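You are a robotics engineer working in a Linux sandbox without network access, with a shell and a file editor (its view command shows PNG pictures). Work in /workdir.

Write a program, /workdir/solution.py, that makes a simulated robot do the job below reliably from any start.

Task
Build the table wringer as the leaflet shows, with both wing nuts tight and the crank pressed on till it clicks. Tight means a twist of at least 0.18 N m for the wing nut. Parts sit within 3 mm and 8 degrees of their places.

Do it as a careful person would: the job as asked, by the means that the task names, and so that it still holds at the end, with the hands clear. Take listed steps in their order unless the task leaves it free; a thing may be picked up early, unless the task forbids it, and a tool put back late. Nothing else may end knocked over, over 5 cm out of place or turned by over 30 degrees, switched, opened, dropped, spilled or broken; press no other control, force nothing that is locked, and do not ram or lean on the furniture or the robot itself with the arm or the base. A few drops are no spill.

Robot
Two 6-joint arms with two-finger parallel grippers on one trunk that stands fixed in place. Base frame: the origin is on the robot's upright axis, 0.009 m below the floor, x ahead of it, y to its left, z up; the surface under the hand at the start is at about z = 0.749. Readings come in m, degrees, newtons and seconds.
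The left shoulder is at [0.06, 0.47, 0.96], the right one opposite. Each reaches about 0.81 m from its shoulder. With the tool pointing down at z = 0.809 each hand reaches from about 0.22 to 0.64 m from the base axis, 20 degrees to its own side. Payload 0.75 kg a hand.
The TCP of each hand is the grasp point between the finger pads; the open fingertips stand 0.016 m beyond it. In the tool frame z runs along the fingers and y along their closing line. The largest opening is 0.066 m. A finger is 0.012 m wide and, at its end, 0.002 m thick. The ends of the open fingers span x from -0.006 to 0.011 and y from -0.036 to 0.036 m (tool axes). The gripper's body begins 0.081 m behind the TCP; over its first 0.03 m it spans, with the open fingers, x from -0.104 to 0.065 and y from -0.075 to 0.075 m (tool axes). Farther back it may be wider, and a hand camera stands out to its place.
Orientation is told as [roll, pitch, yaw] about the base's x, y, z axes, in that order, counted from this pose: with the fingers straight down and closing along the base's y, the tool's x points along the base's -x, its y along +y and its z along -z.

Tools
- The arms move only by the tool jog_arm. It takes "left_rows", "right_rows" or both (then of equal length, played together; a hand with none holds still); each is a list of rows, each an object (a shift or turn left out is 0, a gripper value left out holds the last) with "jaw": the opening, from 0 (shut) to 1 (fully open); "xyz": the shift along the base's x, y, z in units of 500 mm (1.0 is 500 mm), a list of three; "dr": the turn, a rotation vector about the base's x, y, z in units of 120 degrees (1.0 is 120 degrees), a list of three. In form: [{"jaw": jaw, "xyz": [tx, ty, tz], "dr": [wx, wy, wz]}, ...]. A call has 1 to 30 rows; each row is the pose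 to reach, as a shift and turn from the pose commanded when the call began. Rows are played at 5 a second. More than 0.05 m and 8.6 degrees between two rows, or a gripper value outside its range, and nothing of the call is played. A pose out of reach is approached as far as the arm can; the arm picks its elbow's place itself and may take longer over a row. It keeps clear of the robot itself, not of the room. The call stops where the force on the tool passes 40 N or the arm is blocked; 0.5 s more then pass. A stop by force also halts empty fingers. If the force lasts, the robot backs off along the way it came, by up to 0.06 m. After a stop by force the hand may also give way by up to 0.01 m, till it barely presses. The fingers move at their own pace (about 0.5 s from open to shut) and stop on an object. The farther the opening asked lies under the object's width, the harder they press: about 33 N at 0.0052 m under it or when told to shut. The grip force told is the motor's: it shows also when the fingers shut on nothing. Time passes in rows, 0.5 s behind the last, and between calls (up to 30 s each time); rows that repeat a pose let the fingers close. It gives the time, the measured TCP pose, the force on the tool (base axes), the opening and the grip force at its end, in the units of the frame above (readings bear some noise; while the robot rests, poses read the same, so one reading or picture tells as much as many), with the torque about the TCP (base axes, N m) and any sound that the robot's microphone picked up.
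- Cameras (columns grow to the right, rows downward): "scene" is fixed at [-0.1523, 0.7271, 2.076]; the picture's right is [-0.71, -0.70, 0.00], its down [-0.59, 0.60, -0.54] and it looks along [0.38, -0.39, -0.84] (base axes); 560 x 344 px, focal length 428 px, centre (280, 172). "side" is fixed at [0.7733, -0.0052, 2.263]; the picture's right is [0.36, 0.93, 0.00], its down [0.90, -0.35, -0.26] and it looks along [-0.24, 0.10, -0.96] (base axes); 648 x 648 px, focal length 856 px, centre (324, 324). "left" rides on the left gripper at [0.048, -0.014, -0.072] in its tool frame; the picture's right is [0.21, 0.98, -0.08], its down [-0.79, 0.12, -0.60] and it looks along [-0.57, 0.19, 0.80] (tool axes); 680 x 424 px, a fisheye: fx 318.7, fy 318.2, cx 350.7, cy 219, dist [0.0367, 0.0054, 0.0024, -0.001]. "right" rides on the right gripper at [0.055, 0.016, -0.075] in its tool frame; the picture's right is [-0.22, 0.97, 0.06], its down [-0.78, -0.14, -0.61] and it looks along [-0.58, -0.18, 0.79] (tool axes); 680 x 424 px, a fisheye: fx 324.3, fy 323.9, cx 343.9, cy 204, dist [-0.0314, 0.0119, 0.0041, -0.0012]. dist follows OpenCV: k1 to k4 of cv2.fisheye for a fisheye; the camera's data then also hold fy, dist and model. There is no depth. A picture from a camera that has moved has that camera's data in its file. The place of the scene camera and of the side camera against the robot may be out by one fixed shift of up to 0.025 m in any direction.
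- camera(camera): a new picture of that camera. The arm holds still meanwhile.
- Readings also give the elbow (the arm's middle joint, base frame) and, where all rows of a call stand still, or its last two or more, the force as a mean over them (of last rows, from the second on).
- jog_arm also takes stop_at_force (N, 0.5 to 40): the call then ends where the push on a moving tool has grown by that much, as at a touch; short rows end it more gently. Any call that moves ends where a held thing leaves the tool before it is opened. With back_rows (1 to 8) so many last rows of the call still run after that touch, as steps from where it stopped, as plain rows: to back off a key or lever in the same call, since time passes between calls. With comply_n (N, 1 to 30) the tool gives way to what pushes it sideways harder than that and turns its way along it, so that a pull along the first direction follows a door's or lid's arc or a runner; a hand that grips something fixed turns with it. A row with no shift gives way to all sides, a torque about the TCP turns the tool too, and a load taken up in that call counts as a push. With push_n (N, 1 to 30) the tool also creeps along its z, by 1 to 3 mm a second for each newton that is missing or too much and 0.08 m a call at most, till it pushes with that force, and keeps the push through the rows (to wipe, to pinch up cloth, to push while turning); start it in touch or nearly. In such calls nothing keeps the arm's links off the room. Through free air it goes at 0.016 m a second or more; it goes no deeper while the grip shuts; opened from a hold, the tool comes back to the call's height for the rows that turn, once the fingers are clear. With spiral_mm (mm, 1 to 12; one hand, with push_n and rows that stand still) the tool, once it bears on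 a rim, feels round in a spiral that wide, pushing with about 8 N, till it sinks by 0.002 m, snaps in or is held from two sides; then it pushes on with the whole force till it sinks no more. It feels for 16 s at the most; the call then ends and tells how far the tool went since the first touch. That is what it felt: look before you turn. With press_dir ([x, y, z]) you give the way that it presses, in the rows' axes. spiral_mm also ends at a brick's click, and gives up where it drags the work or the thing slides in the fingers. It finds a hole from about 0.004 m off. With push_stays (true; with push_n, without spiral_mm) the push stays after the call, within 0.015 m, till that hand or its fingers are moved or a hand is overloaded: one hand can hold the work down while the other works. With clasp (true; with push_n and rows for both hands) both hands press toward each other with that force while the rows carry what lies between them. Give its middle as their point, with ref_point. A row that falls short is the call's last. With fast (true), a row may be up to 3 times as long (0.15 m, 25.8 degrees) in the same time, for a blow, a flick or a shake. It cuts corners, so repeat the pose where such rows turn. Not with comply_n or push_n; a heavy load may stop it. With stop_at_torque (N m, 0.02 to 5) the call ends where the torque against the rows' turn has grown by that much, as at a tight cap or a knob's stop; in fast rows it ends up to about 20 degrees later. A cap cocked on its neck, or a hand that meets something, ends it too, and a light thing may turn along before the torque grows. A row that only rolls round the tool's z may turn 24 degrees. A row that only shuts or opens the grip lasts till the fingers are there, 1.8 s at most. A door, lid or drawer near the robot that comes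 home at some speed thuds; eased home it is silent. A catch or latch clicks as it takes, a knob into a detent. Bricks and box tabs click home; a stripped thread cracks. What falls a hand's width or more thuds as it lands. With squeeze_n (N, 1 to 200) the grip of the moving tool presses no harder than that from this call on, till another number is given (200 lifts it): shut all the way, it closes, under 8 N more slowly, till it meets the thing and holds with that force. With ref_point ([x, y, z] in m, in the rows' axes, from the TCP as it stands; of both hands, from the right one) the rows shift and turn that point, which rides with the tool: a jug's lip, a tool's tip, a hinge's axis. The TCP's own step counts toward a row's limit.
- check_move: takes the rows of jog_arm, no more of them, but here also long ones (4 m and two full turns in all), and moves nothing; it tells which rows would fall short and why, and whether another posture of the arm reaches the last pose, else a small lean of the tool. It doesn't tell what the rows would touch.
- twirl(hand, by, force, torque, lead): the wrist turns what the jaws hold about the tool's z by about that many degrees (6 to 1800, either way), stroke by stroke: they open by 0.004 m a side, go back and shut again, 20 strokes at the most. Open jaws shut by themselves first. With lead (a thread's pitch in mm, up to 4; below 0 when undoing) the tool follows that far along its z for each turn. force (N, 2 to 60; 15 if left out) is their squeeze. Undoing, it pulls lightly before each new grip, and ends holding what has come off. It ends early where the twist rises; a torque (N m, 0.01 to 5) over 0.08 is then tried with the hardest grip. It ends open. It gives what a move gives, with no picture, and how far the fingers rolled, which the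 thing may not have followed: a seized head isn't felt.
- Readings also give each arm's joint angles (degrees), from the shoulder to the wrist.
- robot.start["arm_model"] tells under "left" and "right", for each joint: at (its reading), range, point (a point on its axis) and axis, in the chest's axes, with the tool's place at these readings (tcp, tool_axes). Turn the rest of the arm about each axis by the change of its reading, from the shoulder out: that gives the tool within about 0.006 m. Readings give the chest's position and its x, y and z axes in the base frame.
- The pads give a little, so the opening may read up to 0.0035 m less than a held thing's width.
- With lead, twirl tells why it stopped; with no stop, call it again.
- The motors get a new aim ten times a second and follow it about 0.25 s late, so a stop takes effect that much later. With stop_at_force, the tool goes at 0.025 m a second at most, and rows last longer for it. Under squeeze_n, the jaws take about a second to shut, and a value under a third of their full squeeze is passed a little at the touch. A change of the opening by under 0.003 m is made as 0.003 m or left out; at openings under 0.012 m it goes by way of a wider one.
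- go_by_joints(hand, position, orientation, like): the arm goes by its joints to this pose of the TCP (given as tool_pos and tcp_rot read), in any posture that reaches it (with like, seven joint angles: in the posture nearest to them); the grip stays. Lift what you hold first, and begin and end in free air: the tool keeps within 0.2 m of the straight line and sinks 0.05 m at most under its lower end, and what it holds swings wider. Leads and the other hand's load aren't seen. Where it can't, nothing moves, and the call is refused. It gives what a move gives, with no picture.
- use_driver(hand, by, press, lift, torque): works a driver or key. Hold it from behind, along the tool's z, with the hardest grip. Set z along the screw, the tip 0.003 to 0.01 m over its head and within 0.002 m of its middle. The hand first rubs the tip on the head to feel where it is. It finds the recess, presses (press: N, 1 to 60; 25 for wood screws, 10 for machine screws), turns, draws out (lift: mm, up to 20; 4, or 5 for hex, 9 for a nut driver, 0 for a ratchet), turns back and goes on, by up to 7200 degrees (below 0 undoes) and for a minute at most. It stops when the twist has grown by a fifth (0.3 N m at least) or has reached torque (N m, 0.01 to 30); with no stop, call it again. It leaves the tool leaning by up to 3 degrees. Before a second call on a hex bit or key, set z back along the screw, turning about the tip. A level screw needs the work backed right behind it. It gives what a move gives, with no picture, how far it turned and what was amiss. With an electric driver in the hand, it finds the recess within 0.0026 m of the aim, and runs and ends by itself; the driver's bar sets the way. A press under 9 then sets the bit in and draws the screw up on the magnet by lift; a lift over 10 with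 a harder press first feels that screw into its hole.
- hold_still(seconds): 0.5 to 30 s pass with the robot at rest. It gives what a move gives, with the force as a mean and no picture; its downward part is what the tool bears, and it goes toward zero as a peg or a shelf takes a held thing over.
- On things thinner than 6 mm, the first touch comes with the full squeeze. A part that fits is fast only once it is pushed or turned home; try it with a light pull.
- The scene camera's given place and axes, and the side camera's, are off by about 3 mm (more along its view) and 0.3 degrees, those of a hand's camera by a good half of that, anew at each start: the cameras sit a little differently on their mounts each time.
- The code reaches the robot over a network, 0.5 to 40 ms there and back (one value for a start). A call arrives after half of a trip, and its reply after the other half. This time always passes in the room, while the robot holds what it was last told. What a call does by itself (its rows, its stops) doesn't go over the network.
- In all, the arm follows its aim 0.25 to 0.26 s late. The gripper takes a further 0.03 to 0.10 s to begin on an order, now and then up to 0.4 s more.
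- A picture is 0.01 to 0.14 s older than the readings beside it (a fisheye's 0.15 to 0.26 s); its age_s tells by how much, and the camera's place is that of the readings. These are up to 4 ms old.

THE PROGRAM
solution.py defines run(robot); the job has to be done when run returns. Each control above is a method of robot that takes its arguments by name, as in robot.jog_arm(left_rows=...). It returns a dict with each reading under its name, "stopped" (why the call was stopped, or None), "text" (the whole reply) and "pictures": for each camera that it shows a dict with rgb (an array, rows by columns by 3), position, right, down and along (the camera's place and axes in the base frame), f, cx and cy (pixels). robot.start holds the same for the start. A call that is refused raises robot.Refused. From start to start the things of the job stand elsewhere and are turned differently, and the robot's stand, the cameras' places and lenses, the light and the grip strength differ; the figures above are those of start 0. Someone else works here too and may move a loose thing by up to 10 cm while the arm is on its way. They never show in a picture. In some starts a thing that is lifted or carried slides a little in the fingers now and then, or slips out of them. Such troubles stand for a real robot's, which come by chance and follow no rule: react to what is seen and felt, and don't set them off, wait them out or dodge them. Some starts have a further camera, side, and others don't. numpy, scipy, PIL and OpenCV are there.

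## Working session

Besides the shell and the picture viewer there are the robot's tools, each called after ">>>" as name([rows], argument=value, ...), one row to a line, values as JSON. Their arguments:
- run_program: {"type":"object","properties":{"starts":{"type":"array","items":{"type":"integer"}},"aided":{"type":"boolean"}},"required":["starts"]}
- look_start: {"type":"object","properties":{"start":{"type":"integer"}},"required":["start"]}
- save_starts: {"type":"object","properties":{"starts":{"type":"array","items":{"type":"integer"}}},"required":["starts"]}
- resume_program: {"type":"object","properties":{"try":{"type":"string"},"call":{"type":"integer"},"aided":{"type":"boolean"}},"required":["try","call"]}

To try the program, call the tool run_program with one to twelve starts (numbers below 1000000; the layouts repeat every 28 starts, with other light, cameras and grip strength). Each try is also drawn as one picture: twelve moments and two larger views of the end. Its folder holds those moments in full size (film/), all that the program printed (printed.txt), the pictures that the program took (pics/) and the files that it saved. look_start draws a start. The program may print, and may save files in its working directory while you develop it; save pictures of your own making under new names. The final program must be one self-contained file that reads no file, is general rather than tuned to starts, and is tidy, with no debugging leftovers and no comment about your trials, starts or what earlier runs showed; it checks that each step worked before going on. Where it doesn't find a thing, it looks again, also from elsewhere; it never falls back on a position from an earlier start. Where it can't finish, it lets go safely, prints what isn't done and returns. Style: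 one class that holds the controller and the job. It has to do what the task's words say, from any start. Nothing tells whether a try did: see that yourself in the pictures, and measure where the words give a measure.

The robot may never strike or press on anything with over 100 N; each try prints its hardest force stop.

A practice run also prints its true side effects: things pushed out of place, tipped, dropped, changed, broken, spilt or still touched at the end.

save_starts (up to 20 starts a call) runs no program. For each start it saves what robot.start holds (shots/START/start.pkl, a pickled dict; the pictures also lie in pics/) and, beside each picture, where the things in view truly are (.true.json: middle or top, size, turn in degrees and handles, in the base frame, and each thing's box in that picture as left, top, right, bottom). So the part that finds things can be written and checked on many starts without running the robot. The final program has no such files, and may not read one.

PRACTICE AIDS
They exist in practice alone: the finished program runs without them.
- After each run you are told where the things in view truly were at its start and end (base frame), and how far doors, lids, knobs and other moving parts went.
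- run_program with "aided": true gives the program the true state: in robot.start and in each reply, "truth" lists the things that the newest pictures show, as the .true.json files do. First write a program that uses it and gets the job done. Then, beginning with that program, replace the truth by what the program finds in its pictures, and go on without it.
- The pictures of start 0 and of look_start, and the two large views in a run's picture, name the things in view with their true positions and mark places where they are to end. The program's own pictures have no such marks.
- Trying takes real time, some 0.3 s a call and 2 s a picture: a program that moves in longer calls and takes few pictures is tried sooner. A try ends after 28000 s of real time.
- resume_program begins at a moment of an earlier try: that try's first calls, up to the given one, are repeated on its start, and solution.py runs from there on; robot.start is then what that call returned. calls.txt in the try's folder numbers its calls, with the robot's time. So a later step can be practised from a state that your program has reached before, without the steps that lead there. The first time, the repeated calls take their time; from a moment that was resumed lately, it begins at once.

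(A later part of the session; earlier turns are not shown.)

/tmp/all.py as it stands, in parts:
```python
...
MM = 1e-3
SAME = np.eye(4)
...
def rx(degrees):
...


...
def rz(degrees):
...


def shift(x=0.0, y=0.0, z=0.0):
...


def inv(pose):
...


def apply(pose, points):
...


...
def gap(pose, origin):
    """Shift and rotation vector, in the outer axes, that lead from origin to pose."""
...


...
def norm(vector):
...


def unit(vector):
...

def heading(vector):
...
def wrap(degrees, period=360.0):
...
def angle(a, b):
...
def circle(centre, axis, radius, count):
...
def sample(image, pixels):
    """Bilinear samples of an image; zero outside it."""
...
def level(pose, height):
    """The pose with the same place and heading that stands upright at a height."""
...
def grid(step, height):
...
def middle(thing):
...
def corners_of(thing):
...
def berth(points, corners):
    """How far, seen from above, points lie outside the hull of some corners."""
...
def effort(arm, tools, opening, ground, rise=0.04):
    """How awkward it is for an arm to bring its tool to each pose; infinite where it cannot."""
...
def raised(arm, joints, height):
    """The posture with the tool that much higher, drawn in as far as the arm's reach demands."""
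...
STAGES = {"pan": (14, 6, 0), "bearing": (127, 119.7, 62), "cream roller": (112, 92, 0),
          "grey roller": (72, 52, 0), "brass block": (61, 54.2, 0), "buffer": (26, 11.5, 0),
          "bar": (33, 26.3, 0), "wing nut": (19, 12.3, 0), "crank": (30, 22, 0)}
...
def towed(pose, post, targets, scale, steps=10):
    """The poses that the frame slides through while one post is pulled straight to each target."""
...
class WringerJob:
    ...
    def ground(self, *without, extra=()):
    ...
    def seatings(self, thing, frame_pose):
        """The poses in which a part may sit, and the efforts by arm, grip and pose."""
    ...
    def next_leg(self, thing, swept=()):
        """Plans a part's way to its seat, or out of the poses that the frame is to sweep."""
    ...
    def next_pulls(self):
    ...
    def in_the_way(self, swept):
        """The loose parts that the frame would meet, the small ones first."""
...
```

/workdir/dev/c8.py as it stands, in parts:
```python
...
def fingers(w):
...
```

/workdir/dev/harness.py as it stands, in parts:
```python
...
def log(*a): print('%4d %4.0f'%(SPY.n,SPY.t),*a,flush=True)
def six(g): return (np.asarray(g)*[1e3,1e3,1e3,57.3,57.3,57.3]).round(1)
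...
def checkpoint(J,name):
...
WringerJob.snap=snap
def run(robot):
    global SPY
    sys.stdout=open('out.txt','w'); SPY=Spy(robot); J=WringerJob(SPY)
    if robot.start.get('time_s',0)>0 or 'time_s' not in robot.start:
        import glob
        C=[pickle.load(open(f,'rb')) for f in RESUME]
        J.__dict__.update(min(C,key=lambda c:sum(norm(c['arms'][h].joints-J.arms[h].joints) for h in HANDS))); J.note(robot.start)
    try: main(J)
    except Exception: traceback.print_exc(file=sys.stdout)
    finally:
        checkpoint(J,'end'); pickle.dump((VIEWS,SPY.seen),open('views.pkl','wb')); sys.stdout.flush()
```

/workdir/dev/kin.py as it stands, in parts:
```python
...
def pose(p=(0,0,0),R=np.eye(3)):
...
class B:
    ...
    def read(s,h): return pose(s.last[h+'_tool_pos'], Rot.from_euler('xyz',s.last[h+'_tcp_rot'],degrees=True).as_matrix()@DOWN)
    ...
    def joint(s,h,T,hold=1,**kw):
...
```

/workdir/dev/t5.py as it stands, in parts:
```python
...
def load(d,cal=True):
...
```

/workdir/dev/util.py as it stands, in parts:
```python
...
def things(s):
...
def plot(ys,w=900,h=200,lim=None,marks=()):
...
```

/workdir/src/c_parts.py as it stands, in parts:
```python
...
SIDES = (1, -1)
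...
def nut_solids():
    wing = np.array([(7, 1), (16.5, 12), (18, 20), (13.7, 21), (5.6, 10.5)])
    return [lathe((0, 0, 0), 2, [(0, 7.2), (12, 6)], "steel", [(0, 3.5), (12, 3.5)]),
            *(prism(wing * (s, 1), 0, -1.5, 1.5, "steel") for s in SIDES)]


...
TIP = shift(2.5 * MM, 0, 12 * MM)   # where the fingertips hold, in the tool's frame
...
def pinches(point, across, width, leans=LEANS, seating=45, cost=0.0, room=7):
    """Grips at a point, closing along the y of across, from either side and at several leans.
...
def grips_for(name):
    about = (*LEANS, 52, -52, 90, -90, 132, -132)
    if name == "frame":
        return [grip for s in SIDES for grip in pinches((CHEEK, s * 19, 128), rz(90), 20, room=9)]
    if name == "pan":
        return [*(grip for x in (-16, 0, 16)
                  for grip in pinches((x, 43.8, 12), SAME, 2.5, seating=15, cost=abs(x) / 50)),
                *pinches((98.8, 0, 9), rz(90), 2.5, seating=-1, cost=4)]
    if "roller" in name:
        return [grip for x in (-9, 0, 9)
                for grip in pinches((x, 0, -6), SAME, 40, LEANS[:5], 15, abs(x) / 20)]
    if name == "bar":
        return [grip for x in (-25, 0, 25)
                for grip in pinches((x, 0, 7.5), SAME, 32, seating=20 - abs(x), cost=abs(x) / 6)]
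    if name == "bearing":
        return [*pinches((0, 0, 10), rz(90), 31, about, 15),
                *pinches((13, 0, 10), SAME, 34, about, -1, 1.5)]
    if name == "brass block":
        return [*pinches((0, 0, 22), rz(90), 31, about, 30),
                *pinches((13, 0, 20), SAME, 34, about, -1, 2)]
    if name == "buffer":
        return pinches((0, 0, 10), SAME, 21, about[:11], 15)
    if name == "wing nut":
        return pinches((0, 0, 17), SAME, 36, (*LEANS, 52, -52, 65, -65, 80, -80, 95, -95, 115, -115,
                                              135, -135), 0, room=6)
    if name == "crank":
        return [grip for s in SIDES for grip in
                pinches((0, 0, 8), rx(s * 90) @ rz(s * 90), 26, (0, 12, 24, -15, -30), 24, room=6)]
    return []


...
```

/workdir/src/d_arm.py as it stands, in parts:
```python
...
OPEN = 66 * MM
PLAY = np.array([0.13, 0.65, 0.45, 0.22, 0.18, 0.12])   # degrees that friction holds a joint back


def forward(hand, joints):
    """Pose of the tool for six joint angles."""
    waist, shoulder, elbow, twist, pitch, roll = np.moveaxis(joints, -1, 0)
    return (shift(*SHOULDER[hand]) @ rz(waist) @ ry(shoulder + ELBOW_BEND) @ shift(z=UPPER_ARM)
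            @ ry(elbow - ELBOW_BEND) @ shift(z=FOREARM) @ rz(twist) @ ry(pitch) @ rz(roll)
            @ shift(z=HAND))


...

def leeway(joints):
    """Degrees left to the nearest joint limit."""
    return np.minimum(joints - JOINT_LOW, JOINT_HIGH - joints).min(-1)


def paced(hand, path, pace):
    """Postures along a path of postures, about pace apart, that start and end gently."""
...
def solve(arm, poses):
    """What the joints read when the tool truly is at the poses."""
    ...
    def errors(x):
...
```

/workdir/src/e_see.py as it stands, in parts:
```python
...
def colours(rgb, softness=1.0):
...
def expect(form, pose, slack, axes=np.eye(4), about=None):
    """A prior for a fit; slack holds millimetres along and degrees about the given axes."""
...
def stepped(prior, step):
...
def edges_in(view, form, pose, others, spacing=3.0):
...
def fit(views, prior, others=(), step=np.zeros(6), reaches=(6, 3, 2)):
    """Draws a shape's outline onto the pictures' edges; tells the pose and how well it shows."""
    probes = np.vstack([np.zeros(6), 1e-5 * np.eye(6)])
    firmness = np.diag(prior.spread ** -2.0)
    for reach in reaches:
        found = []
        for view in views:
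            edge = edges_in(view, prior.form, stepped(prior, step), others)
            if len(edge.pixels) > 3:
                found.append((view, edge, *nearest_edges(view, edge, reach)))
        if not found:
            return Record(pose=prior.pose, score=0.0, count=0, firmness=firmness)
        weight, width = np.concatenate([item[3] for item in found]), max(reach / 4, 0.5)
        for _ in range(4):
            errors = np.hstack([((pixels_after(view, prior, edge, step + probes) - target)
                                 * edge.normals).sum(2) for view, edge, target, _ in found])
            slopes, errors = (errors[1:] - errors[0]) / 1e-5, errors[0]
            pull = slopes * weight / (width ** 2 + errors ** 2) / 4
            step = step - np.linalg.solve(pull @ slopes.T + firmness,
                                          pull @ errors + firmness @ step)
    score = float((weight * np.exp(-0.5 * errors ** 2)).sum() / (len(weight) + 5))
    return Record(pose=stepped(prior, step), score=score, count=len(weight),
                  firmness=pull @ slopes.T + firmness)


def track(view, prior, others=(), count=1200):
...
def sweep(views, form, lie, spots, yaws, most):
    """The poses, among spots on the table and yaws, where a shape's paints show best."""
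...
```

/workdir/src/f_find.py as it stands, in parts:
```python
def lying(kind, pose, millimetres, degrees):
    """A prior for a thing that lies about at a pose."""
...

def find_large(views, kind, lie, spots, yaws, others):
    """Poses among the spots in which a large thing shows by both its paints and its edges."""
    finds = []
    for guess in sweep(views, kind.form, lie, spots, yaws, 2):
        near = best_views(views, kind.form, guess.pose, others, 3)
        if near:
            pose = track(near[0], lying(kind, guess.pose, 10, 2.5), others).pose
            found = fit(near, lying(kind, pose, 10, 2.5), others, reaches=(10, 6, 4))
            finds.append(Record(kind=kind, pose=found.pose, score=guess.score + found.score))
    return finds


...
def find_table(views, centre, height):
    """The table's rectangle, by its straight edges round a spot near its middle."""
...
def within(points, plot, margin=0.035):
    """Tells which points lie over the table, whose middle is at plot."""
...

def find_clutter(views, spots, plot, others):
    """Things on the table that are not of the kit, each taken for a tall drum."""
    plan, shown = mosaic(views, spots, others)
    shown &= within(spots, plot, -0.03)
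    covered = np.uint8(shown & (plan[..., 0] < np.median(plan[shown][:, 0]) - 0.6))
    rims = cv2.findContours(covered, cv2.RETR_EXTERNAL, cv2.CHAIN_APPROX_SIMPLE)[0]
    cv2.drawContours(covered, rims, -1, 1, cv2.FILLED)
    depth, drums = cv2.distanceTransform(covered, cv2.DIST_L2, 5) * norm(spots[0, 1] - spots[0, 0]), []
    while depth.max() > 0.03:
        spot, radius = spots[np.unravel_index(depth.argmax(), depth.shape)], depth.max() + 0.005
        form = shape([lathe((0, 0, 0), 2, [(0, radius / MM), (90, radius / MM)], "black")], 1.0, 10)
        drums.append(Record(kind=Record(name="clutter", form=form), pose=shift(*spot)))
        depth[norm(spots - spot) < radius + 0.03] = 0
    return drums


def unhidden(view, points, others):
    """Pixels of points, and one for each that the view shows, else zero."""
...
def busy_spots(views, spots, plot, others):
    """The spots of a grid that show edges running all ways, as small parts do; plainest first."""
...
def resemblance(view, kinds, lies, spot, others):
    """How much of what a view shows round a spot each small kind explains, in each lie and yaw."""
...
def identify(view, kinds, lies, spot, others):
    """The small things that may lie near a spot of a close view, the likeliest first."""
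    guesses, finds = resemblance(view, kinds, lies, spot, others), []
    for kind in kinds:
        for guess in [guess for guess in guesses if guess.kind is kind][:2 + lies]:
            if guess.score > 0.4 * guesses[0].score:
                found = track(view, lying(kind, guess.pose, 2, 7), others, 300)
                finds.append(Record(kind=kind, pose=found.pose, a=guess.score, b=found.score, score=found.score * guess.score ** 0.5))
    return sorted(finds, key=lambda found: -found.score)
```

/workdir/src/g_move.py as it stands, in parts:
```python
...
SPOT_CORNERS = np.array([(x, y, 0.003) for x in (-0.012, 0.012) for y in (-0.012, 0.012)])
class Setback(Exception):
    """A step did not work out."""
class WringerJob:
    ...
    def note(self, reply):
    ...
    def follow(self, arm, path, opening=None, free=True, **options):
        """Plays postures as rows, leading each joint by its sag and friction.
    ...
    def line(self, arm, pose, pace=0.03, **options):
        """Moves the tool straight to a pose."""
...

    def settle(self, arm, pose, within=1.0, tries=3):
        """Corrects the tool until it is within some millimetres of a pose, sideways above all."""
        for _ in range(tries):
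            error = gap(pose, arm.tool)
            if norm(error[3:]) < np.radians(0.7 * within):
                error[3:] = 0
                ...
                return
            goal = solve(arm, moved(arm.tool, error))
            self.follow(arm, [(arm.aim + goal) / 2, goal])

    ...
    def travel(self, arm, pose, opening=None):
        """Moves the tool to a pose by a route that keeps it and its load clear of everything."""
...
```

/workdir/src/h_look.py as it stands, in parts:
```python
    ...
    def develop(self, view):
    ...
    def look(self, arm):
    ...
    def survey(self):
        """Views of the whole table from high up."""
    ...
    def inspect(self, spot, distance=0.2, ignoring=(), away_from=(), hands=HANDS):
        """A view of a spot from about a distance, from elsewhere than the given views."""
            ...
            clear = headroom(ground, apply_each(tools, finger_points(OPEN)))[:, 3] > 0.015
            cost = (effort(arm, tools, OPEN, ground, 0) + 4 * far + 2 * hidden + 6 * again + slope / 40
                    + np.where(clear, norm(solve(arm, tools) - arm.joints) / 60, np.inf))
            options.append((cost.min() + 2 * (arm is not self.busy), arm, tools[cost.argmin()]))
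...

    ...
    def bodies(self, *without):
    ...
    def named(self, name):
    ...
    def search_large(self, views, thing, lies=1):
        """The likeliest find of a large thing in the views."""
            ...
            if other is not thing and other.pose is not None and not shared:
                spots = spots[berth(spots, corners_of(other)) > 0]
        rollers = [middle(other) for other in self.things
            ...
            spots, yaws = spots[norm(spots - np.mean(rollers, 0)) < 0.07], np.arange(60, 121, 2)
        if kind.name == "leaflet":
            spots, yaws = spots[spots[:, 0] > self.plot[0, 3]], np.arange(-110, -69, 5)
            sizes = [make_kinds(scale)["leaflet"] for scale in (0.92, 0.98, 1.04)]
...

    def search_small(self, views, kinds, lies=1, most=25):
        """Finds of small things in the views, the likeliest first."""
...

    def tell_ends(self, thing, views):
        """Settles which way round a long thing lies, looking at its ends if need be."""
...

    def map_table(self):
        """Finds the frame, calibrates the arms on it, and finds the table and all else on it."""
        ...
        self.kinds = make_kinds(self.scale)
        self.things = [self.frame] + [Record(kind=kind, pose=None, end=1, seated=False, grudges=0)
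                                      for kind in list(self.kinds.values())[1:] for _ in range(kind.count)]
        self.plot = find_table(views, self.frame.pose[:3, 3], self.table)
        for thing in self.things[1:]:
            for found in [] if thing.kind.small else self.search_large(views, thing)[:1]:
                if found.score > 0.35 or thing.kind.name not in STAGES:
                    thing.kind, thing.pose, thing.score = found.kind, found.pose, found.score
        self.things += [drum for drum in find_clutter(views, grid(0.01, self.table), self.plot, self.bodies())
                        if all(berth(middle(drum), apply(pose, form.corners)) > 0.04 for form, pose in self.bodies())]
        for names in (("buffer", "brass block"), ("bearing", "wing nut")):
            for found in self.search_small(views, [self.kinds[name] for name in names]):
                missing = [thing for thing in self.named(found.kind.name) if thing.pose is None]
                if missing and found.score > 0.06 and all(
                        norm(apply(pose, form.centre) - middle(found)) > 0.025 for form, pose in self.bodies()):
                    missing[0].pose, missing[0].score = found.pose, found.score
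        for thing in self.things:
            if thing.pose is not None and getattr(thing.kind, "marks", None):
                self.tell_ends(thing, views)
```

View /workdir/dev/a.png

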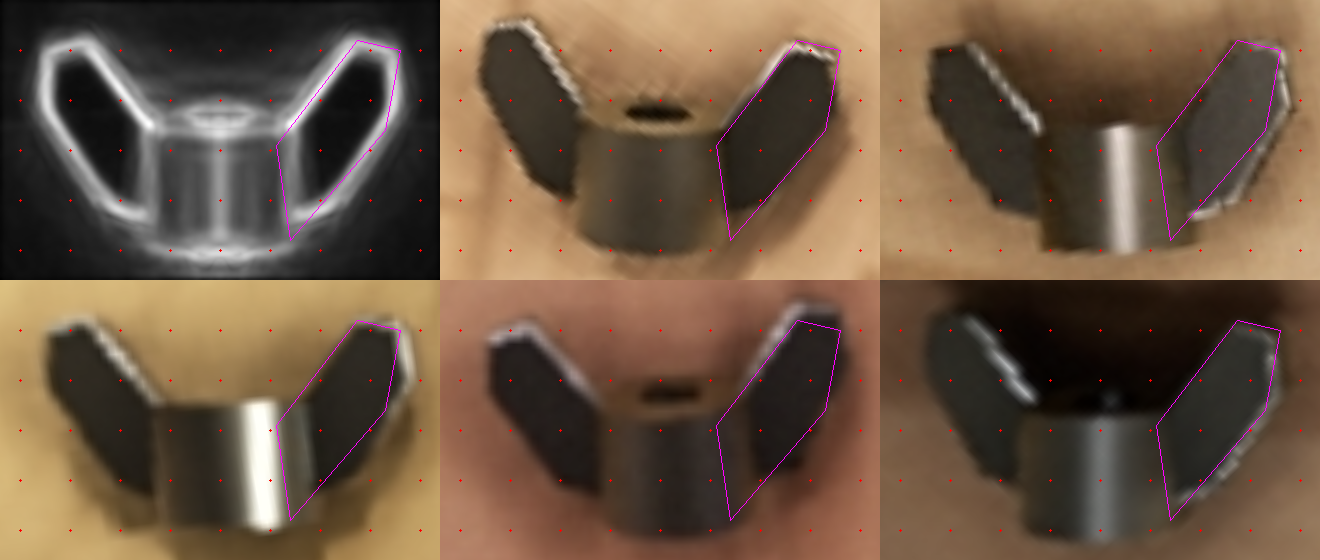

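```bash
cd /workdir && python - <<'E'
p='src/c_parts.py'; s=open(p).read()
s=s.replace("[(7, 1), (16.5, 12), (18, 20), (13.7, 21), (5.6, 10.5)]","[(6.2, 3), (11.5, 4.7), (18, 15), (17.3, 20), (13.3, 21), (6.2, 11.7)]").replace("[(0, 7.2), (12, 6)]","[(0, 7.2), (12, 6.5)]").replace("[(0, 3.5), (12, 3.5)]","[(0, 3.2), (12, 3.2)]")
s=s.replace("pinches((0, 0, 17), SAME, 36","pinches((0, 0, 15), SAME, 36")
s=s.replace('''        return [grip for s in SIDES for grip in
                pinches((0, 0, 8), rx(s * 90) @ rz(s * 90), 26, (0, 12, 24, -15, -30), 24, room=6)]
''','''        return [grip for s in SIDES
                for z, roll, leans in ((10, 0, (0, -15, -30)), (8, 0, (15,)), (10, 20, (0, 15)),
                                       (7, 20, (30,)), (10, -20, (0,)))
                for grip in pinches((0, 0, z), rz(-s * roll) @ rx(s * 90) @ rz(s * 90), 26, leans,
                                    room=6)]
''')
open(p,'w').write(s)
p='src/e_see.py'; s=open(p).read()
s=s.replace('''            return Record(pose=prior.pose, score=0.0, count=0, firmness=firmness)''','''            return Record(pose=prior.pose, score=0.0, weakest=0.0, count=0, firmness=firmness)''')
s=s.replace('''    score = float((weight * np.exp(-0.5 * errors ** 2)).sum() / (len(weight) + 5))
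    return Record(pose=stepped(prior, step), score=score, count=len(weight),
                  firmness=pull @ slopes.T + firmness)''','''    met, telling = weight * np.exp(-0.5 * errors ** 2), np.square(unit(slopes[:3].T).T[:2])
    return Record(pose=stepped(prior, step), score=met.sum() / (len(met) + 5), count=len(met),
                  weakest=((telling @ met + 0.5) / (telling.sum(1) + 2)).min(),
                  firmness=pull @ slopes.T + firmness)''')
open(p,'w').write(s)
p='src/f_find.py'; s=open(p).read()
s=s.replace('''    guesses, finds = resemblance(view, kinds, lies, spot, others), []
''','''    guesses, finds = resemblance(view, kinds, lies, spot, others), []
    if guesses and norm((middle(guesses[0]) - spot)[:2]) > 0.016:
        guesses = resemblance(view, kinds, lies, np.append(middle(guesses[0])[:2], spot[2]), others)
''').replace("a=guess.score, b=found.score, ","").replace("    shown &= within(spots, plot, -0.03)\n","    shown &= within(spots, plot @ shift(0.04), -0.03)\n")
s=s.replace('''def find_clutter(''','''def tint_within(views, plot):
    """The middling colour of the table in a camera's views."""
    spots, found = grid(0.02, plot[2, 3]), []
    spots = spots[within(spots, plot)]
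    for view in views:
        pixels, shown = unhidden(view, spots[norm(spots - view.pose[:3, 3]) < 0.6], ())
        found.append(sample(colours(view.rgb), pixels)[shown > 0])
    found = np.vstack(found)
    return np.median(found[norm((found - np.median(found, 0)) * [3, 3, 1]) < 0.5], 0)


def find_clutter(''')
open(p,'w').write(s)
p='src/h_look.py'; s=open(p).read()
i=s.index('    def search_small'); j=s.index('    def tell_ends')
s=s[:i]+'''    def search_small(self, views, lies=1):
        """Looks closely at the busiest spots in the views until no small part is missing."""
        small = [thing for thing in self.things if thing.kind.small and not thing.seated]
        kinds, close = [kind for kind in self.kinds.values() if kind.small], []
        spots = busy_spots(views, grid(0.005, self.table), self.plot, self.bodies())
        spots = list(spots[:4 + 2 * sum(thing.pose is None for thing in small)])
        while spots and any(thing.pose is None for thing in small):
            spot = spots.pop(0)
            if any(berth(spot, corners_of(t)) < 0.006 for t in small if t.pose is not None):
                continue
            showing = [view for view in close if norm(view.pose[:3, 3] - spot) < 0.27
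                       and unhidden(view, spot + 2.5 * SPOT_CORNERS, self.bodies(*small))[1].all()]
            view = showing[-1] if showing else self.inspect(spot)
            close.append(view)
            for found in identify(view, kinds, lies, spot, self.bodies())[:1]:
                same = [thing for thing in small if thing.kind is found.kind]
                away = [0 if t.pose is None else norm(middle(t) - middle(found)) for t in same]
                if found.score > 0.12 and min(away, default=1) < 0.13:
                    same[np.argmin(away)].pose = found.pose
                    same[np.argmin(away)].score = found.score

'''+s[j:]
i=s.index('        self.plot = find_table')
s=s[:i]+'''        self.plot = find_table(views, self.frame.pose[:3, 3], self.table)
        for arm in self.arms.values():
            arm.tint = tint_within([view for view in views if view.hand == arm.name], self.plot)
        views = [self.develop(view) for view in views]
        for thing in self.things[1:]:
            for found in [] if thing.kind.small else self.search_large(views, thing)[:1]:
                if found.score > 0.65 or thing.kind.name not in STAGES:
                    thing.kind, thing.pose, thing.score = found.kind, found.pose, found.score
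                else:
                    self.confirm_large(views, thing)
        for drum in find_clutter(views, grid(0.01, self.table), self.plot, self.bodies()):
            if all(berth(middle(drum), apply(pose, form.corners)) > 0.04 for form, pose in self.bodies()):
                self.things.append(drum)
        self.search_small(views)
        for thing in self.things:
            if thing.pose is not None and thing.kind.marks:
                self.tell_ends(thing, views)

    def confirm_large(self, views, thing):
        """Looks more closely at the places where the views may show a large thing."""
        for guess in self.search_large(views, thing, 2)[:4]:
            view = self.inspect(middle(guess), 0.2 + thing.kind.form.radius / 2)
            for found in self.search_large([view], thing, 2)[:1]:
                if found.score > 0.6:
                    thing.pose, thing.score = found.pose, found.score
                    return [view]
        return []

    def search_again(self, thing):
        """Looks for a lost part round its last place, and then all over the table."""
        views = []
        for wide in (False, False, True) if thing.last_seen is not None else (True,):
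            views = self.survey() if wide else [self.inspect(thing.last_seen, 0.32, away_from=views)]
            if thing.kind.small:
                self.search_small(views, 4)
            else:
                views += self.confirm_large(views, thing)
            if thing.pose is not None:
                if thing.kind.marks:
                    self.tell_ends(thing, views)
                return
        raise Setback("it is nowhere to be seen")

    def lose(self, thing, why):
        thing.last_seen, thing.pose = np.append(middle(thing)[:2], self.table), None
        return Setback(why)

    def see_lying(self, view, thing, afresh):
        """Updates where a part lies from a view close over it."""
        kind, others = thing.kind, self.bodies(thing)
        slack = ((4, 7) if kind.small else (7, 3)) if afresh else (2, 2)
        finds = [track(view, lying(kind, thing.pose, *slack), others, 600)]
        if afresh and kind.small:
            spot = np.append(middle(thing)[:2], self.table)
            for guess in identify(view, [kind], 4 if finds[0].score < 0.25 else 1, spot, others)[:1]:
                if norm(gap(nearest_twin(kind, guess.pose, finds[0].pose), finds[0].pose)) > 0.004:
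                    finds.append(fit([view], lying(kind, guess.pose, 2, 4), others))
        found = max(finds, key=lambda found: found.score)
        self.trace("lying", view, thing, found)
        if found.score < 0.15 or found.weakest < 0.08:
            raise self.lose(thing, "it is not where it was")
        thing.pose = nearest_twin(kind, found.pose, thing.pose)

    def see_frame(self, view, millimetres=3, degrees=1):
        """Where the frame is for the arm that took a view, with that arm's small errors."""
        prior = expect(self.frame.kind.form, self.frame.pose, (millimetres, millimetres, 2, 0.5, 0.5, degrees))
        held = self.arms[view.hand].load
        others = self.bodies(self.frame)
        found = track(view, prior, others, 300 if millimetres < 4 else 1500)
        self.trace("frame", view, self.frame, found)
        if found.score < 0.15:
            raise Setback("the frame is not where it was")
        return found.pose

    def see_load(self, arm, view):
        """Updates how a part sits in the fingers."""
        thing, tips = arm.load, arm.tool @ TIP
        slack = (2.5, 0.5, 2.5, 4 if thing.kind.name == "pan" else 1.2, 6 if thing.kind.small else 3, 1.5)
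        prior = expect(thing.kind.form, arm.tool @ arm.hold, slack, tips, tips[:3, 3])
        found = track(view, prior, self.bodies(thing), 800)
        self.trace("load", view, thing, found)
        if found.score < 0.1:
            raise Setback("it has slipped in the fingers")
        thing.pose, arm.hold = found.pose, inv(arm.tool) @ found.pose
'''
s=s.replace("seated=False, grudges=0)","seated=False, grudges=0, last_seen=None)")
s=s.replace('''        if kind.name == "leaflet":
            spots, yaws''','''        if kind.name == "cream roller" and rollers and thing.last_seen is None:
            spots = spots[norm(spots - rollers[0]) < 0.22]
        if kind.name == "leaflet":
            spots, yaws''').replace("spots = spots[berth(spots, corners_of(other)) > 0]","spots = spots[berth(spots, corners_of(other)) > 0.012]")
s=s.replace("+ slope / 40\n","+ np.abs(slope - 25) / 20\n")
open(p,'w').write(s)
p='src/f_find.py'; s=open(p).read()
s=s.replace('Record(name="clutter", form=form)','Record(name="clutter", form=form, small=False, marks=None)').replace("sweep(views, kind.form, lie, spots, yaws, 2)","sweep(views, kind.form, lie, spots, yaws, 3)")
s=s.replace('''def find_large(''','''def nearest_twin(kind, pose, former):
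    twins = pose @ kind.twins
    return twins[(twins[:, :3, :3] * former[:3, :3]).sum((1, 2)).argmax()]


def find_large(''')
open(p,'w').write(s)
E
cat > src/j_handle.py <<'E'

    # ------------------------------------------------------------ handling

    def set_jaws(self, arm, opening, squeeze=200):
        rows = [{"jaw": float(np.clip(opening / OPEN, 0, 1))}] * (2 if squeeze == 200 else 5)
        self.note(self.robot.jog_arm(**{arm.name + "_rows": rows}, squeeze_n=squeeze))

    def withdraw(self, arm, back=0.0, up=0.0):
        """Draws the tool back along itself and up, as far as the arm reaches."""
        goal = raised(arm, solve(arm, arm.tool @ shift(z=-back)), up or 1e-6)
        self.follow(arm, paced(arm.name, np.linspace(arm.aim, goal, 9), 0.02))

    def pick_up(self, leg, thing):
        arm, grip, planned = leg.arm, leg.twin @ leg.grip.pose, thing.pose
        self.travel(arm, thing.pose @ grip @ shift(z=-0.07), min(leg.grip.opening + 0.02, OPEN) if thing.kind.small else OPEN)
        self.see_lying(self.look(arm), thing, True)
        if norm(gap(thing.pose @ grip, planned @ grip) / [0.02, 0.02, 0.02, 0.3, 0.3, 0.3]) > 1:
            raise Setback("it has moved")
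        self.line(arm, thing.pose @ grip @ shift(z=-0.032), 0.02, opening=leg.grip.opening)
        self.see_lying(self.look(arm), thing, False)
        self.settle(arm, thing.pose @ grip @ shift(z=-0.032), 3, 1)
        if self.line(arm, thing.pose @ grip, 0.015, free=False):
            raise Setback("the fingers ran into something")
        self.settle(arm, thing.pose @ grip, 1.3, 2, free=False)
        self.trace("grasp", None, thing, gap(arm.tool, thing.pose @ grip))
        self.set_jaws(arm, 0, 14 if thing.kind.name == "buffer" else 200)
        arm.load, arm.grip = thing, leg.grip
        arm.hold = shift(*(inv(arm.tool) @ thing.pose @ grip)[:3, 3] * [1, 0, 1]) @ inv(grip)
        self.withdraw(arm, up=0.045)
        self.check_load(arm)

    def check_load(self, arm):
        """Makes sure that the part is still held, and gives the view that shows how."""
        self.trace("width", None, arm.load, [arm.width - arm.grip.width, 0, 0, 0, 0, 0])
        if not -0.008 < arm.width - arm.grip.width < 0.005:
            raise Setback("it is not held as it should be")
        view = self.look(arm)
        self.see_load(arm, view)
        return view

    def release(self, arm):
        self.set_jaws(arm, arm.grip.opening)
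        arm.load = None
        self.withdraw(arm, back=0.04)

    def put_down(self, arm, pose, settled):
        self.travel(arm, shift(z=0.025) @ pose @ inv(arm.hold))
        self.check_load(arm)
        self.settle(arm, shift(z=0.012) @ pose @ inv(arm.hold), 2, 1)
        self.line(arm, shift(z=-0.001) @ pose @ inv(arm.hold), 0.008, free=False)
        self.trace("down", None, arm.load, gap(arm.tool @ arm.hold, pose))
        arm.load.pose, arm.load.grudges = settled, 0
        self.release(arm)

    def line_up(self, arm, place, within=1.0):
        """Brings the load to a place given in the frame's axes; gives the frame's pose as seen."""
        for _ in range(4):
            base = self.see_frame(self.check_load(arm))
            error = gap(inv(base) @ arm.tool @ arm.hold, place)
            self.trace("lineup", None, arm.load, error)
            if norm(error * [1, 1, 0.3, 0.04, 0.04, arm.load.kind.form.radius + 0.02]) < 1.5 * within * MM:
                break
            self.settle(arm, base @ place @ inv(arm.hold), within, 2)
        return base

    def lower(self, arm, seat, height, pace):
        """Lowers the load to a height over its seat; tells by how much it fell short."""
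        self.line(arm, seat @ shift(z=height) @ inv(arm.hold), pace, free=False)
        self.trace("lower %.0f" % (height * 1e3), None, arm.load, gap(inv(seat) @ arm.tool @ arm.hold, shift(z=height)))
        return (inv(seat) @ arm.tool @ arm.hold)[2, 3] - height

    def insert(self, arm, seat):
        thing = arm.load
        lined_up, entry, let_go = np.array(STAGES[thing.kind.name]) * self.scale * MM
        self.travel(arm, self.frame.pose @ seat @ shift(z=lined_up + 0.012) @ inv(arm.hold))
        for _ in range(5):
            base = self.line_up(arm, seat @ shift(z=lined_up))
            if (self.lower(arm, base @ seat, max(entry - 0.009, let_go), 0.006) < 0.005
                    and self.lower(arm, base @ seat, let_go - 0.001, 0.012) < 0.005):
                thing.pose = self.frame.pose @ seat
                return self.release(arm)
            self.line(arm, base @ seat @ shift(z=lined_up) @ inv(arm.hold), 0.015)
        raise Setback("it does not go in")

    def advance(self, thing, swept=()):
        """Carries a part over one leg of its way; tells whether that brought it to its seat."""
        if thing.pose is None:
            self.search_again(thing)
        leg = self.next_leg(thing, swept)
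        self.trace("leg", None, thing, leg)
        self.pick_up(leg, thing)
        if leg.stop is not None:
            self.put_down(leg.arm, leg.stop, leg.settled)
            return False
        seats, efforts = self.seatings(thing, self.frame.pose)
        self.insert(leg.arm, seats[efforts[leg.choice].argmin()])
        return True

    def pull_frame(self, pull):
        """Takes the frame by a post and slides it along, leading the soft joints by the load."""
        arm, frame = self.arms["left"], self.frame
        grips = rz(90 - 90 * pull.end) @ np.array([grip.pose for grip in frame.kind.grips])
        opening, poses = frame.kind.grips[0].opening, np.array([frame.pose, *pull.poses[3::3]])
        costs = (effort(arm, poses[:, None] @ grips, opening, self.ground(frame), 0).max(0)
                 + np.minimum(effort(arm, frame.pose @ grips, OPEN, self.ground(), 0.06), 20))
        grip = grips[costs.argmin()]
        self.travel(arm, frame.pose @ grip @ shift(z=-0.1), opening + 0.01)
        seen = self.see_frame(self.look(arm), 5, 2)
        self.line(arm, seen @ grip @ shift(z=-0.08), 0.02)
        if self.line(arm, seen @ grip, 0.025):
            raise Setback("the fingers ran into something")
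        self.settle(arm, seen @ grip, 2, 1)
        self.set_jaws(arm, 0)
        grip = inv(level(seen, self.table)) @ arm.tool
        post = (grip @ TIP)[:3, 3]
        start, goal = apply(seen, post)[:2], apply(pull.poses[-1], post)[:2]
        way, frame.pose = unit(goal - start), level(seen, self.table)
        force = np.append(7 * way, 11)
        for _ in range(12 + int(norm(goal - start) / 0.01)):
            left = (goal - apply(frame.pose, post)[:2]) @ way
            if left < 0.005 or self.reply["stopped"]:
                break
            target = goal - way * max(left - 0.025, 0)
            tool = towed(frame.pose, post, target[None], self.scale, 1)[0, 0] @ grip
            joints = solve(arm, tool)
            levers = levers_of(arm.name, joints)
            led = joints + np.degrees(levers @ force / STIFFNESS)
            self.follow(arm, np.linspace(arm.aim, led, 5)[1:], free=False)
            frame.pose = level(arm.tool @ inv(grip), self.table)
            frame.pose[:2, 3] += (arm.tool @ TIP)[:2, 3] - apply(frame.pose, post)[:2]
            lag = np.append(target - apply(frame.pose, post)[:2], 0)
            more = 0.7 * np.linalg.solve(levers.T / STIFFNESS @ levers, lag)[:2]
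            self.trace("pull %.0f F%s read%s w%.0f" % (left * 1e3, force, self.reply["left_ft_force"], arm.width * 1e3), None, frame, gap(arm.tool, tool))
            force[:2] += more * min(1, 6 / norm(more))
            force[:2] *= min(1, 30 / norm(force[:2]))
        self.follow(arm, np.linspace(arm.aim, solve(arm, frame.pose @ grip), 5)[1:], free=False)
        self.set_jaws(arm, opening + 0.015)
        self.withdraw(arm, back=0.1)
        frame.pose = level(self.see_frame(self.look(arm), 8, 3), self.table)
E
python - <<'E'
p='/workdir/src/d_arm.py'; s=open(p).read()
s=s.replace('''def leeway(''','''def levers_of(hand, joints):
    """How far the fingertips move for a radian of each joint."""
    tips = (forward(hand, joints + np.vstack([np.zeros(6), np.eye(6) / 100])) @ TIP)[:, :3, 3]
    return (tips[1:] - tips[0]) / np.radians(0.01)


def leeway(''').replace('''

def forward(''','''STIFFNESS = np.array([70, 330, 260, 77, 130, 8.0])      # N m for a radian


def forward(''',1).replace("joint back\nSTIFF","joint back\nSTIFF")
open(p,'w').write(s)
p='/workdir/src/g_move.py'; s=open(p).read()
s=s.replace("def settle(self, arm, pose, within=1.0, tries=3):","def settle(self, arm, pose, within=1.0, tries=3, free=True):").replace("self.follow(arm, [(arm.aim + goal) / 2, goal])","self.follow(arm, paced(arm.name, np.linspace(arm.aim, goal, 3), 0.015), free=free)")
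open(p,'w').write(s)
p='/workdir/dev/harness.py'; s=open(p).read()
s=s.replace("def run(robot):",'''def trace(J,what,view,thing,x):
    n=thing.kind.name[:5]
    if what=='leg':
        T=thing.pose@x.twin@x.grip.pose; log('LEG',n,x.arm.name,'cost %.1f'%x.cost,'at',middle(thing)*1e3,'tilt %.0f'%angle(T[:3,2],[0,0,-1]),'seat' if x.stop is None else x.stop[:3,3]*1e3); return
    if view is None: log(' ',what,n,six(x)); return
    a=J.arms[view.hand]; old=a.tool@a.hold if what=='load' else thing.pose; new=nearest_twin(thing.kind,x.pose,old); B=inv(a.tool@TIP)
    log(' ',what,n,'s%.0f w%.0f n%d'%(x.score*100,x.weakest*100,x.count),six(gap(B@new@inv(old)@inv(B),SAME) if what=='load' else gap(new,old)))
    z=2; im=cv2.resize((255*(view.rgb[...,::-1]/255.)**.8).astype(np.uint8),None,fx=z,fy=z,interpolation=cv2.INTER_CUBIC) if getattr(view,'im',None) is None else view.im; view.im=im
    for p in edges_in(view,thing.kind.form,x.pose,J.bodies(thing),2.5).pixels: cv2.circle(im,tuple(np.round((p+.5)*z-.5).astype(int).tolist()),1,(255,255,0) if what=='frame' else (255,0,255),-1)
    cv2.imwrite('v%04d.jpg'%view.n,im,[1,80])
WringerJob.trace=trace
def run(robot):''')
open(p,'w').write(s)
E
grep -n "STIFFNESS =" -B2 -A3 src/d_arm.py
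cat > dev/x3.py <<'E'
TN={'frame':'frame','leaflet':'leaflet','bar':'top bar','pan':'drip','grey roller':'grey top','cream roller':'cream','rest':'rest','crank':'crank','buffer':'buffer','brass block':'brass','wing nut':'nut','bearing':'bearing'}
def main(J):
    J.map_table(); T=[o for _,t in SPY.seen for o in t]; f=[o for o in T if 'frame' in o['name']][0]; d=J.frame.pose[:2,3]-f['centre'][:2]
    s='dk %.3f dz %.0f yaw %.0f'%(J.scale-f['size'][0]/.31,1e3*(J.table-f['foot_top_z'][0]),wrap(heading(J.frame.pose[:3,0])-f['yaw']))
    for t in J.things[1:]:
        n=t.kind.name
        if n=='clutter': s+=' C'
        elif t.pose is None: s+=' %s:NONE'%n[:3]
        else: s+=' %s%.0f:%.0f'%(n[:3],t.score*100,1e3*min([norm(middle(t)[:2]-d-o['centre'][:2]) for o in T if TN[n] in o['name']],default=-1))
    log(s,'cream hd %.0f'%heading(J.named('cream roller')[0].pose[:3,0]))
    checkpoint(J,'map')
    c,pulls=J.next_pulls(); log('tow',c,len(pulls))
    if pulls:
        sw=np.vstack([p.poses for p in pulls])
        for t in J.in_the_way(sw):
            try: J.next_leg(t,sw)
            except Setback as e: log('cannot park',t.kind.name); continue
            J.advance(t,sw)
        checkpoint(J,'cleared')
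        for p in pulls: J.pull_frame(p); log('pulled',six(gap(J.frame.pose,p.poses[-1])))
    for n in list(STAGES)[:7]:
        for t,e in zip(J.named(n),SIDES):
            checkpoint(J,n[:3]+str(e)); t.end=e
            while not J.advance(t): pass
            t.seated=True
E
dev/mk dev/harness.py dev/x3.py
```

```text
10-OPEN = 66 * MM
11-PLAY = np.array([0.13, 0.65, 0.45, 0.22, 0.18, 0.12])   # degrees that friction holds a joint back
12:STIFFNESS = np.array([70, 330, 260, 77, 130, 8.0])      # N m for a radian
13-
14-
15-def forward(hand, joints):
```

>>> run_program(starts=[28,33,35], aided=true)

```text
start 28: the program ran to its end; ended at 154 s after 89 calls; force stops 0; side effects: wringer pan is still touched; picture: runs/017_start28/film.png
truly, at the start (base frame, m): green wringer frame middle [0.581, 0.189, 0.851], turned 168.0 degrees; white drip pan middle [0.541, 0.429, 0.758], turned 36.0 degrees; wooden bearing block middle [0.248, -0.233, 0.759], turned 80.0 degrees; wooden bearing block middle [0.466, -0.202, 0.759], turned 179.0 degrees; brass pressure block middle [0.308, -0.094, 0.772], turned -63.0 degrees; brass pressure block middle [0.36, -0.154, 0.772], turned 34.0 degrees; red rubber buffer middle [0.314, 0.35, 0.758], turned 101.0 degrees; red rubber buffer middle [0.427, -0.075, 0.758], turned 125.0 degrees; cream drive roller middle [0.346, 0.115, 0.775], turned -11.0 degrees; grey top roller middle [0.275, 0.13, 0.775], turned 178.0 degrees; green top bar middle [0.425, 0.601, 0.756], turned 13.0 degrees; wing nut middle [0.33, -0.216, 0.756], turned -71.0 degrees; wing nut middle [0.413, 0.302, 0.756], turned 124.0 degrees; green wringer crank middle [0.591, -0.187, 0.762], turned -12.0 degrees; wooden roller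 rest middle [0.312, 0.128, 0.763], turned -92.0 degrees
truly, at the end (base frame, m): green wringer frame middle [0.581, 0.189, 0.851], turned 168.0 degrees; white drip pan middle [0.543, 0.43, 0.801], turned 37.0 degrees; wooden bearing block middle [0.248, -0.233, 0.759], turned 80.0 degrees; wooden bearing block middle [0.466, -0.202, 0.759], turned 179.0 degrees; brass pressure block middle [0.308, -0.094, 0.772], turned -63.0 degrees; brass pressure block middle [0.36, -0.154, 0.772], turned 34.0 degrees; red rubber buffer middle [0.314, 0.35, 0.758], turned 101.0 degrees; red rubber buffer middle [0.427, -0.075, 0.758], turned 125.0 degrees; cream drive roller middle [0.346, 0.115, 0.775], turned -11.0 degrees; grey top roller middle [0.275, 0.13, 0.775], turned 178.0 degrees; green top bar middle [0.425, 0.601, 0.756], turned 13.0 degrees; wing nut middle [0.33, -0.216, 0.756], turned -71.0 degrees; wing nut middle [0.453, 0.692, 0.759], turned -98.0 degrees; green wringer crank middle [0.591, -0.187, 0.762], turned -12.0 degrees; masking tape middle [0.808, 0.642, 0.762], turned -71.0 degrees; wooden roller rest middle [0.312, 0.128, 0.763], turned -92.0 degrees

start 33: the program ran to its end; ended at 282 s after 198 calls; force stops 0; side effects: wringer block is still touched; picture: runs/017_start33/film.png
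truly, at the start (base frame, m): green wringer frame middle [0.535, 0.222, 0.844], turned -68.0 degrees; white drip pan middle [0.33, 0.407, 0.756], turned -55.0 degrees; wooden bearing block middle [0.564, -0.049, 0.757], turned -104.0 degrees; wooden bearing block middle [0.29, -0.293, 0.757], turned 32.0 degrees; brass pressure block middle [0.389, -0.166, 0.769], turned 34.0 degrees; brass pressure block middle [0.4, 0.099, 0.769], turned -149.0 degrees; red rubber buffer middle [0.4, 0.013, 0.757], turned 76.0 degrees; red rubber buffer middle [0.504, -0.054, 0.757], turned 81.0 degrees; cream drive roller middle [0.342, 0.102, 0.772], turned -1.0 degrees; grey top roller middle [0.275, 0.115, 0.772], turned 179.0 degrees; green top bar middle [0.576, 0.475, 0.754], turned -157.0 degrees; wing nut middle [0.214, 0.372, 0.754], turned -25.0 degrees; wing nut middle [0.432, 0.166, 0.754], turned 162.0 degrees; green wringer crank middle [0.469, -0.209, 0.76], turned 6.0 degrees; wooden roller rest middle [0.31, 0.114, 0.761], turned -91.0 degrees; wringer leaflet middle [0.75, -0.201, 0.889], turned -86.0 degrees
truly, at the end (base frame, m): green wringer frame middle [0.461, 0.418, 0.844], turned -79.0 degrees; white drip pan middle [0.46, 0.419, 0.763], turned 101.0 degrees; wooden bearing block middle [0.563, -0.049, 0.796], turned -105.0 degrees; wooden bearing block middle [0.485, 0.294, 0.813], turned 100.0 degrees; brass pressure block middle [0.389, -0.166, 0.769], turned 34.0 degrees; brass pressure block middle [0.4, 0.099, 0.769], turned -149.0 degrees; red rubber buffer middle [0.4, 0.013, 0.757], turned 76.0 degrees; red rubber buffer middle [0.504, -0.054, 0.757], turned 81.0 degrees; cream drive roller middle [0.342, 0.102, 0.772], turned -1.0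 degrees; grey top roller middle [0.275, 0.115, 0.772], turned 179.0 degrees; green top bar middle [0.552, 0.591, 0.754], turned 117.0 degrees; wing nut middle [0.214, 0.372, 0.754], turned -25.0 degrees; wing nut middle [0.432, 0.166, 0.754], turned 162.0 degrees; green wringer crank middle [0.469, -0.209, 0.76], turned 6.0 degrees; wringer leaflet middle [0.75, -0.201, 0.889], turned -86.0 degrees; wooden roller rest middle [0.31, 0.114, 0.761], turned -91.0 degrees

start 35: the program ran to its end; ended at 373 s after 273 calls; force stops 0; side effects: wringer drive is still touched; picture: runs/017_start35/film.png
truly, at the start (base frame, m): green wringer frame middle [0.493, 0.04, 0.829], turned 76.0 degrees; white drip pan middle [0.461, 0.312, 0.741], turned -5.0 degrees; wooden bearing block middle [0.554, -0.193, 0.742], turned -88.0 degrees; wooden bearing block middle [0.613, -0.34, 0.742], turned 148.0 degrees; brass pressure block middle [0.623, 0.118, 0.754], turned 114.0 degrees; brass pressure block middle [0.471, -0.398, 0.754], turned 109.0 degrees; red rubber buffer middle [0.29, -0.162, 0.742], turned -115.0 degrees; red rubber buffer middle [0.332, -0.279, 0.742], turned -126.0 degrees; cream drive roller middle [0.354, 0.014, 0.757], turned -4.0 degrees; grey top roller middle [0.288, 0.03, 0.757], turned 176.0 degrees; green top bar middle [0.535, 0.562, 0.739], turned 96.0 degrees; wing nut middle [0.283, 0.271, 0.739], turned -143.0 degrees; wing nut middle [0.387, 0.212, 0.739], turned -38.0 degrees; green wringer crank middle [0.458, -0.238, 0.745], turned -18.0 degrees; wooden roller rest middle [0.323, 0.028, 0.746], turned -94.0 degrees
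truly, at the end (base frame, m): green wringer frame middle [0.494, 0.177, 0.83], turned 75.0 degrees; white drip pan middle [0.494, 0.179, 0.752], turned -104.0 degrees; wooden bearing block middle [0.462, 0.055, 0.799], turned -105.0 degrees; wooden bearing block middle [0.527, 0.299, 0.799], turned -105.0 degrees; brass pressure block middle [0.623, 0.118, 0.754], turned 114.0 degrees; brass pressure block middle [0.471, -0.398, 0.754], turned 109.0 degrees; red rubber buffer middle [0.29, -0.162, 0.742], turned -115.0 degrees; red rubber buffer middle [0.332, -0.279, 0.742], turned -126.0 degrees; cream drive roller middle [0.471, 0.198, 0.908], turned -15.0 degrees; grey top roller middle [0.288, 0.03, 0.757], turned 176.0 degrees; green top bar middle [0.582, 0.62, 0.739], turned -47.0 degrees; wing nut middle [0.283, 0.271, 0.739], turned -143.0 degrees; wing nut middle [0.387, 0.212, 0.739], turned -38.0 degrees; green wringer crank middle [0.458, -0.238, 0.745], turned -18.0 degrees; wooden roller rest middle [0.323, 0.028, 0.746], turned -94.0 degrees
```

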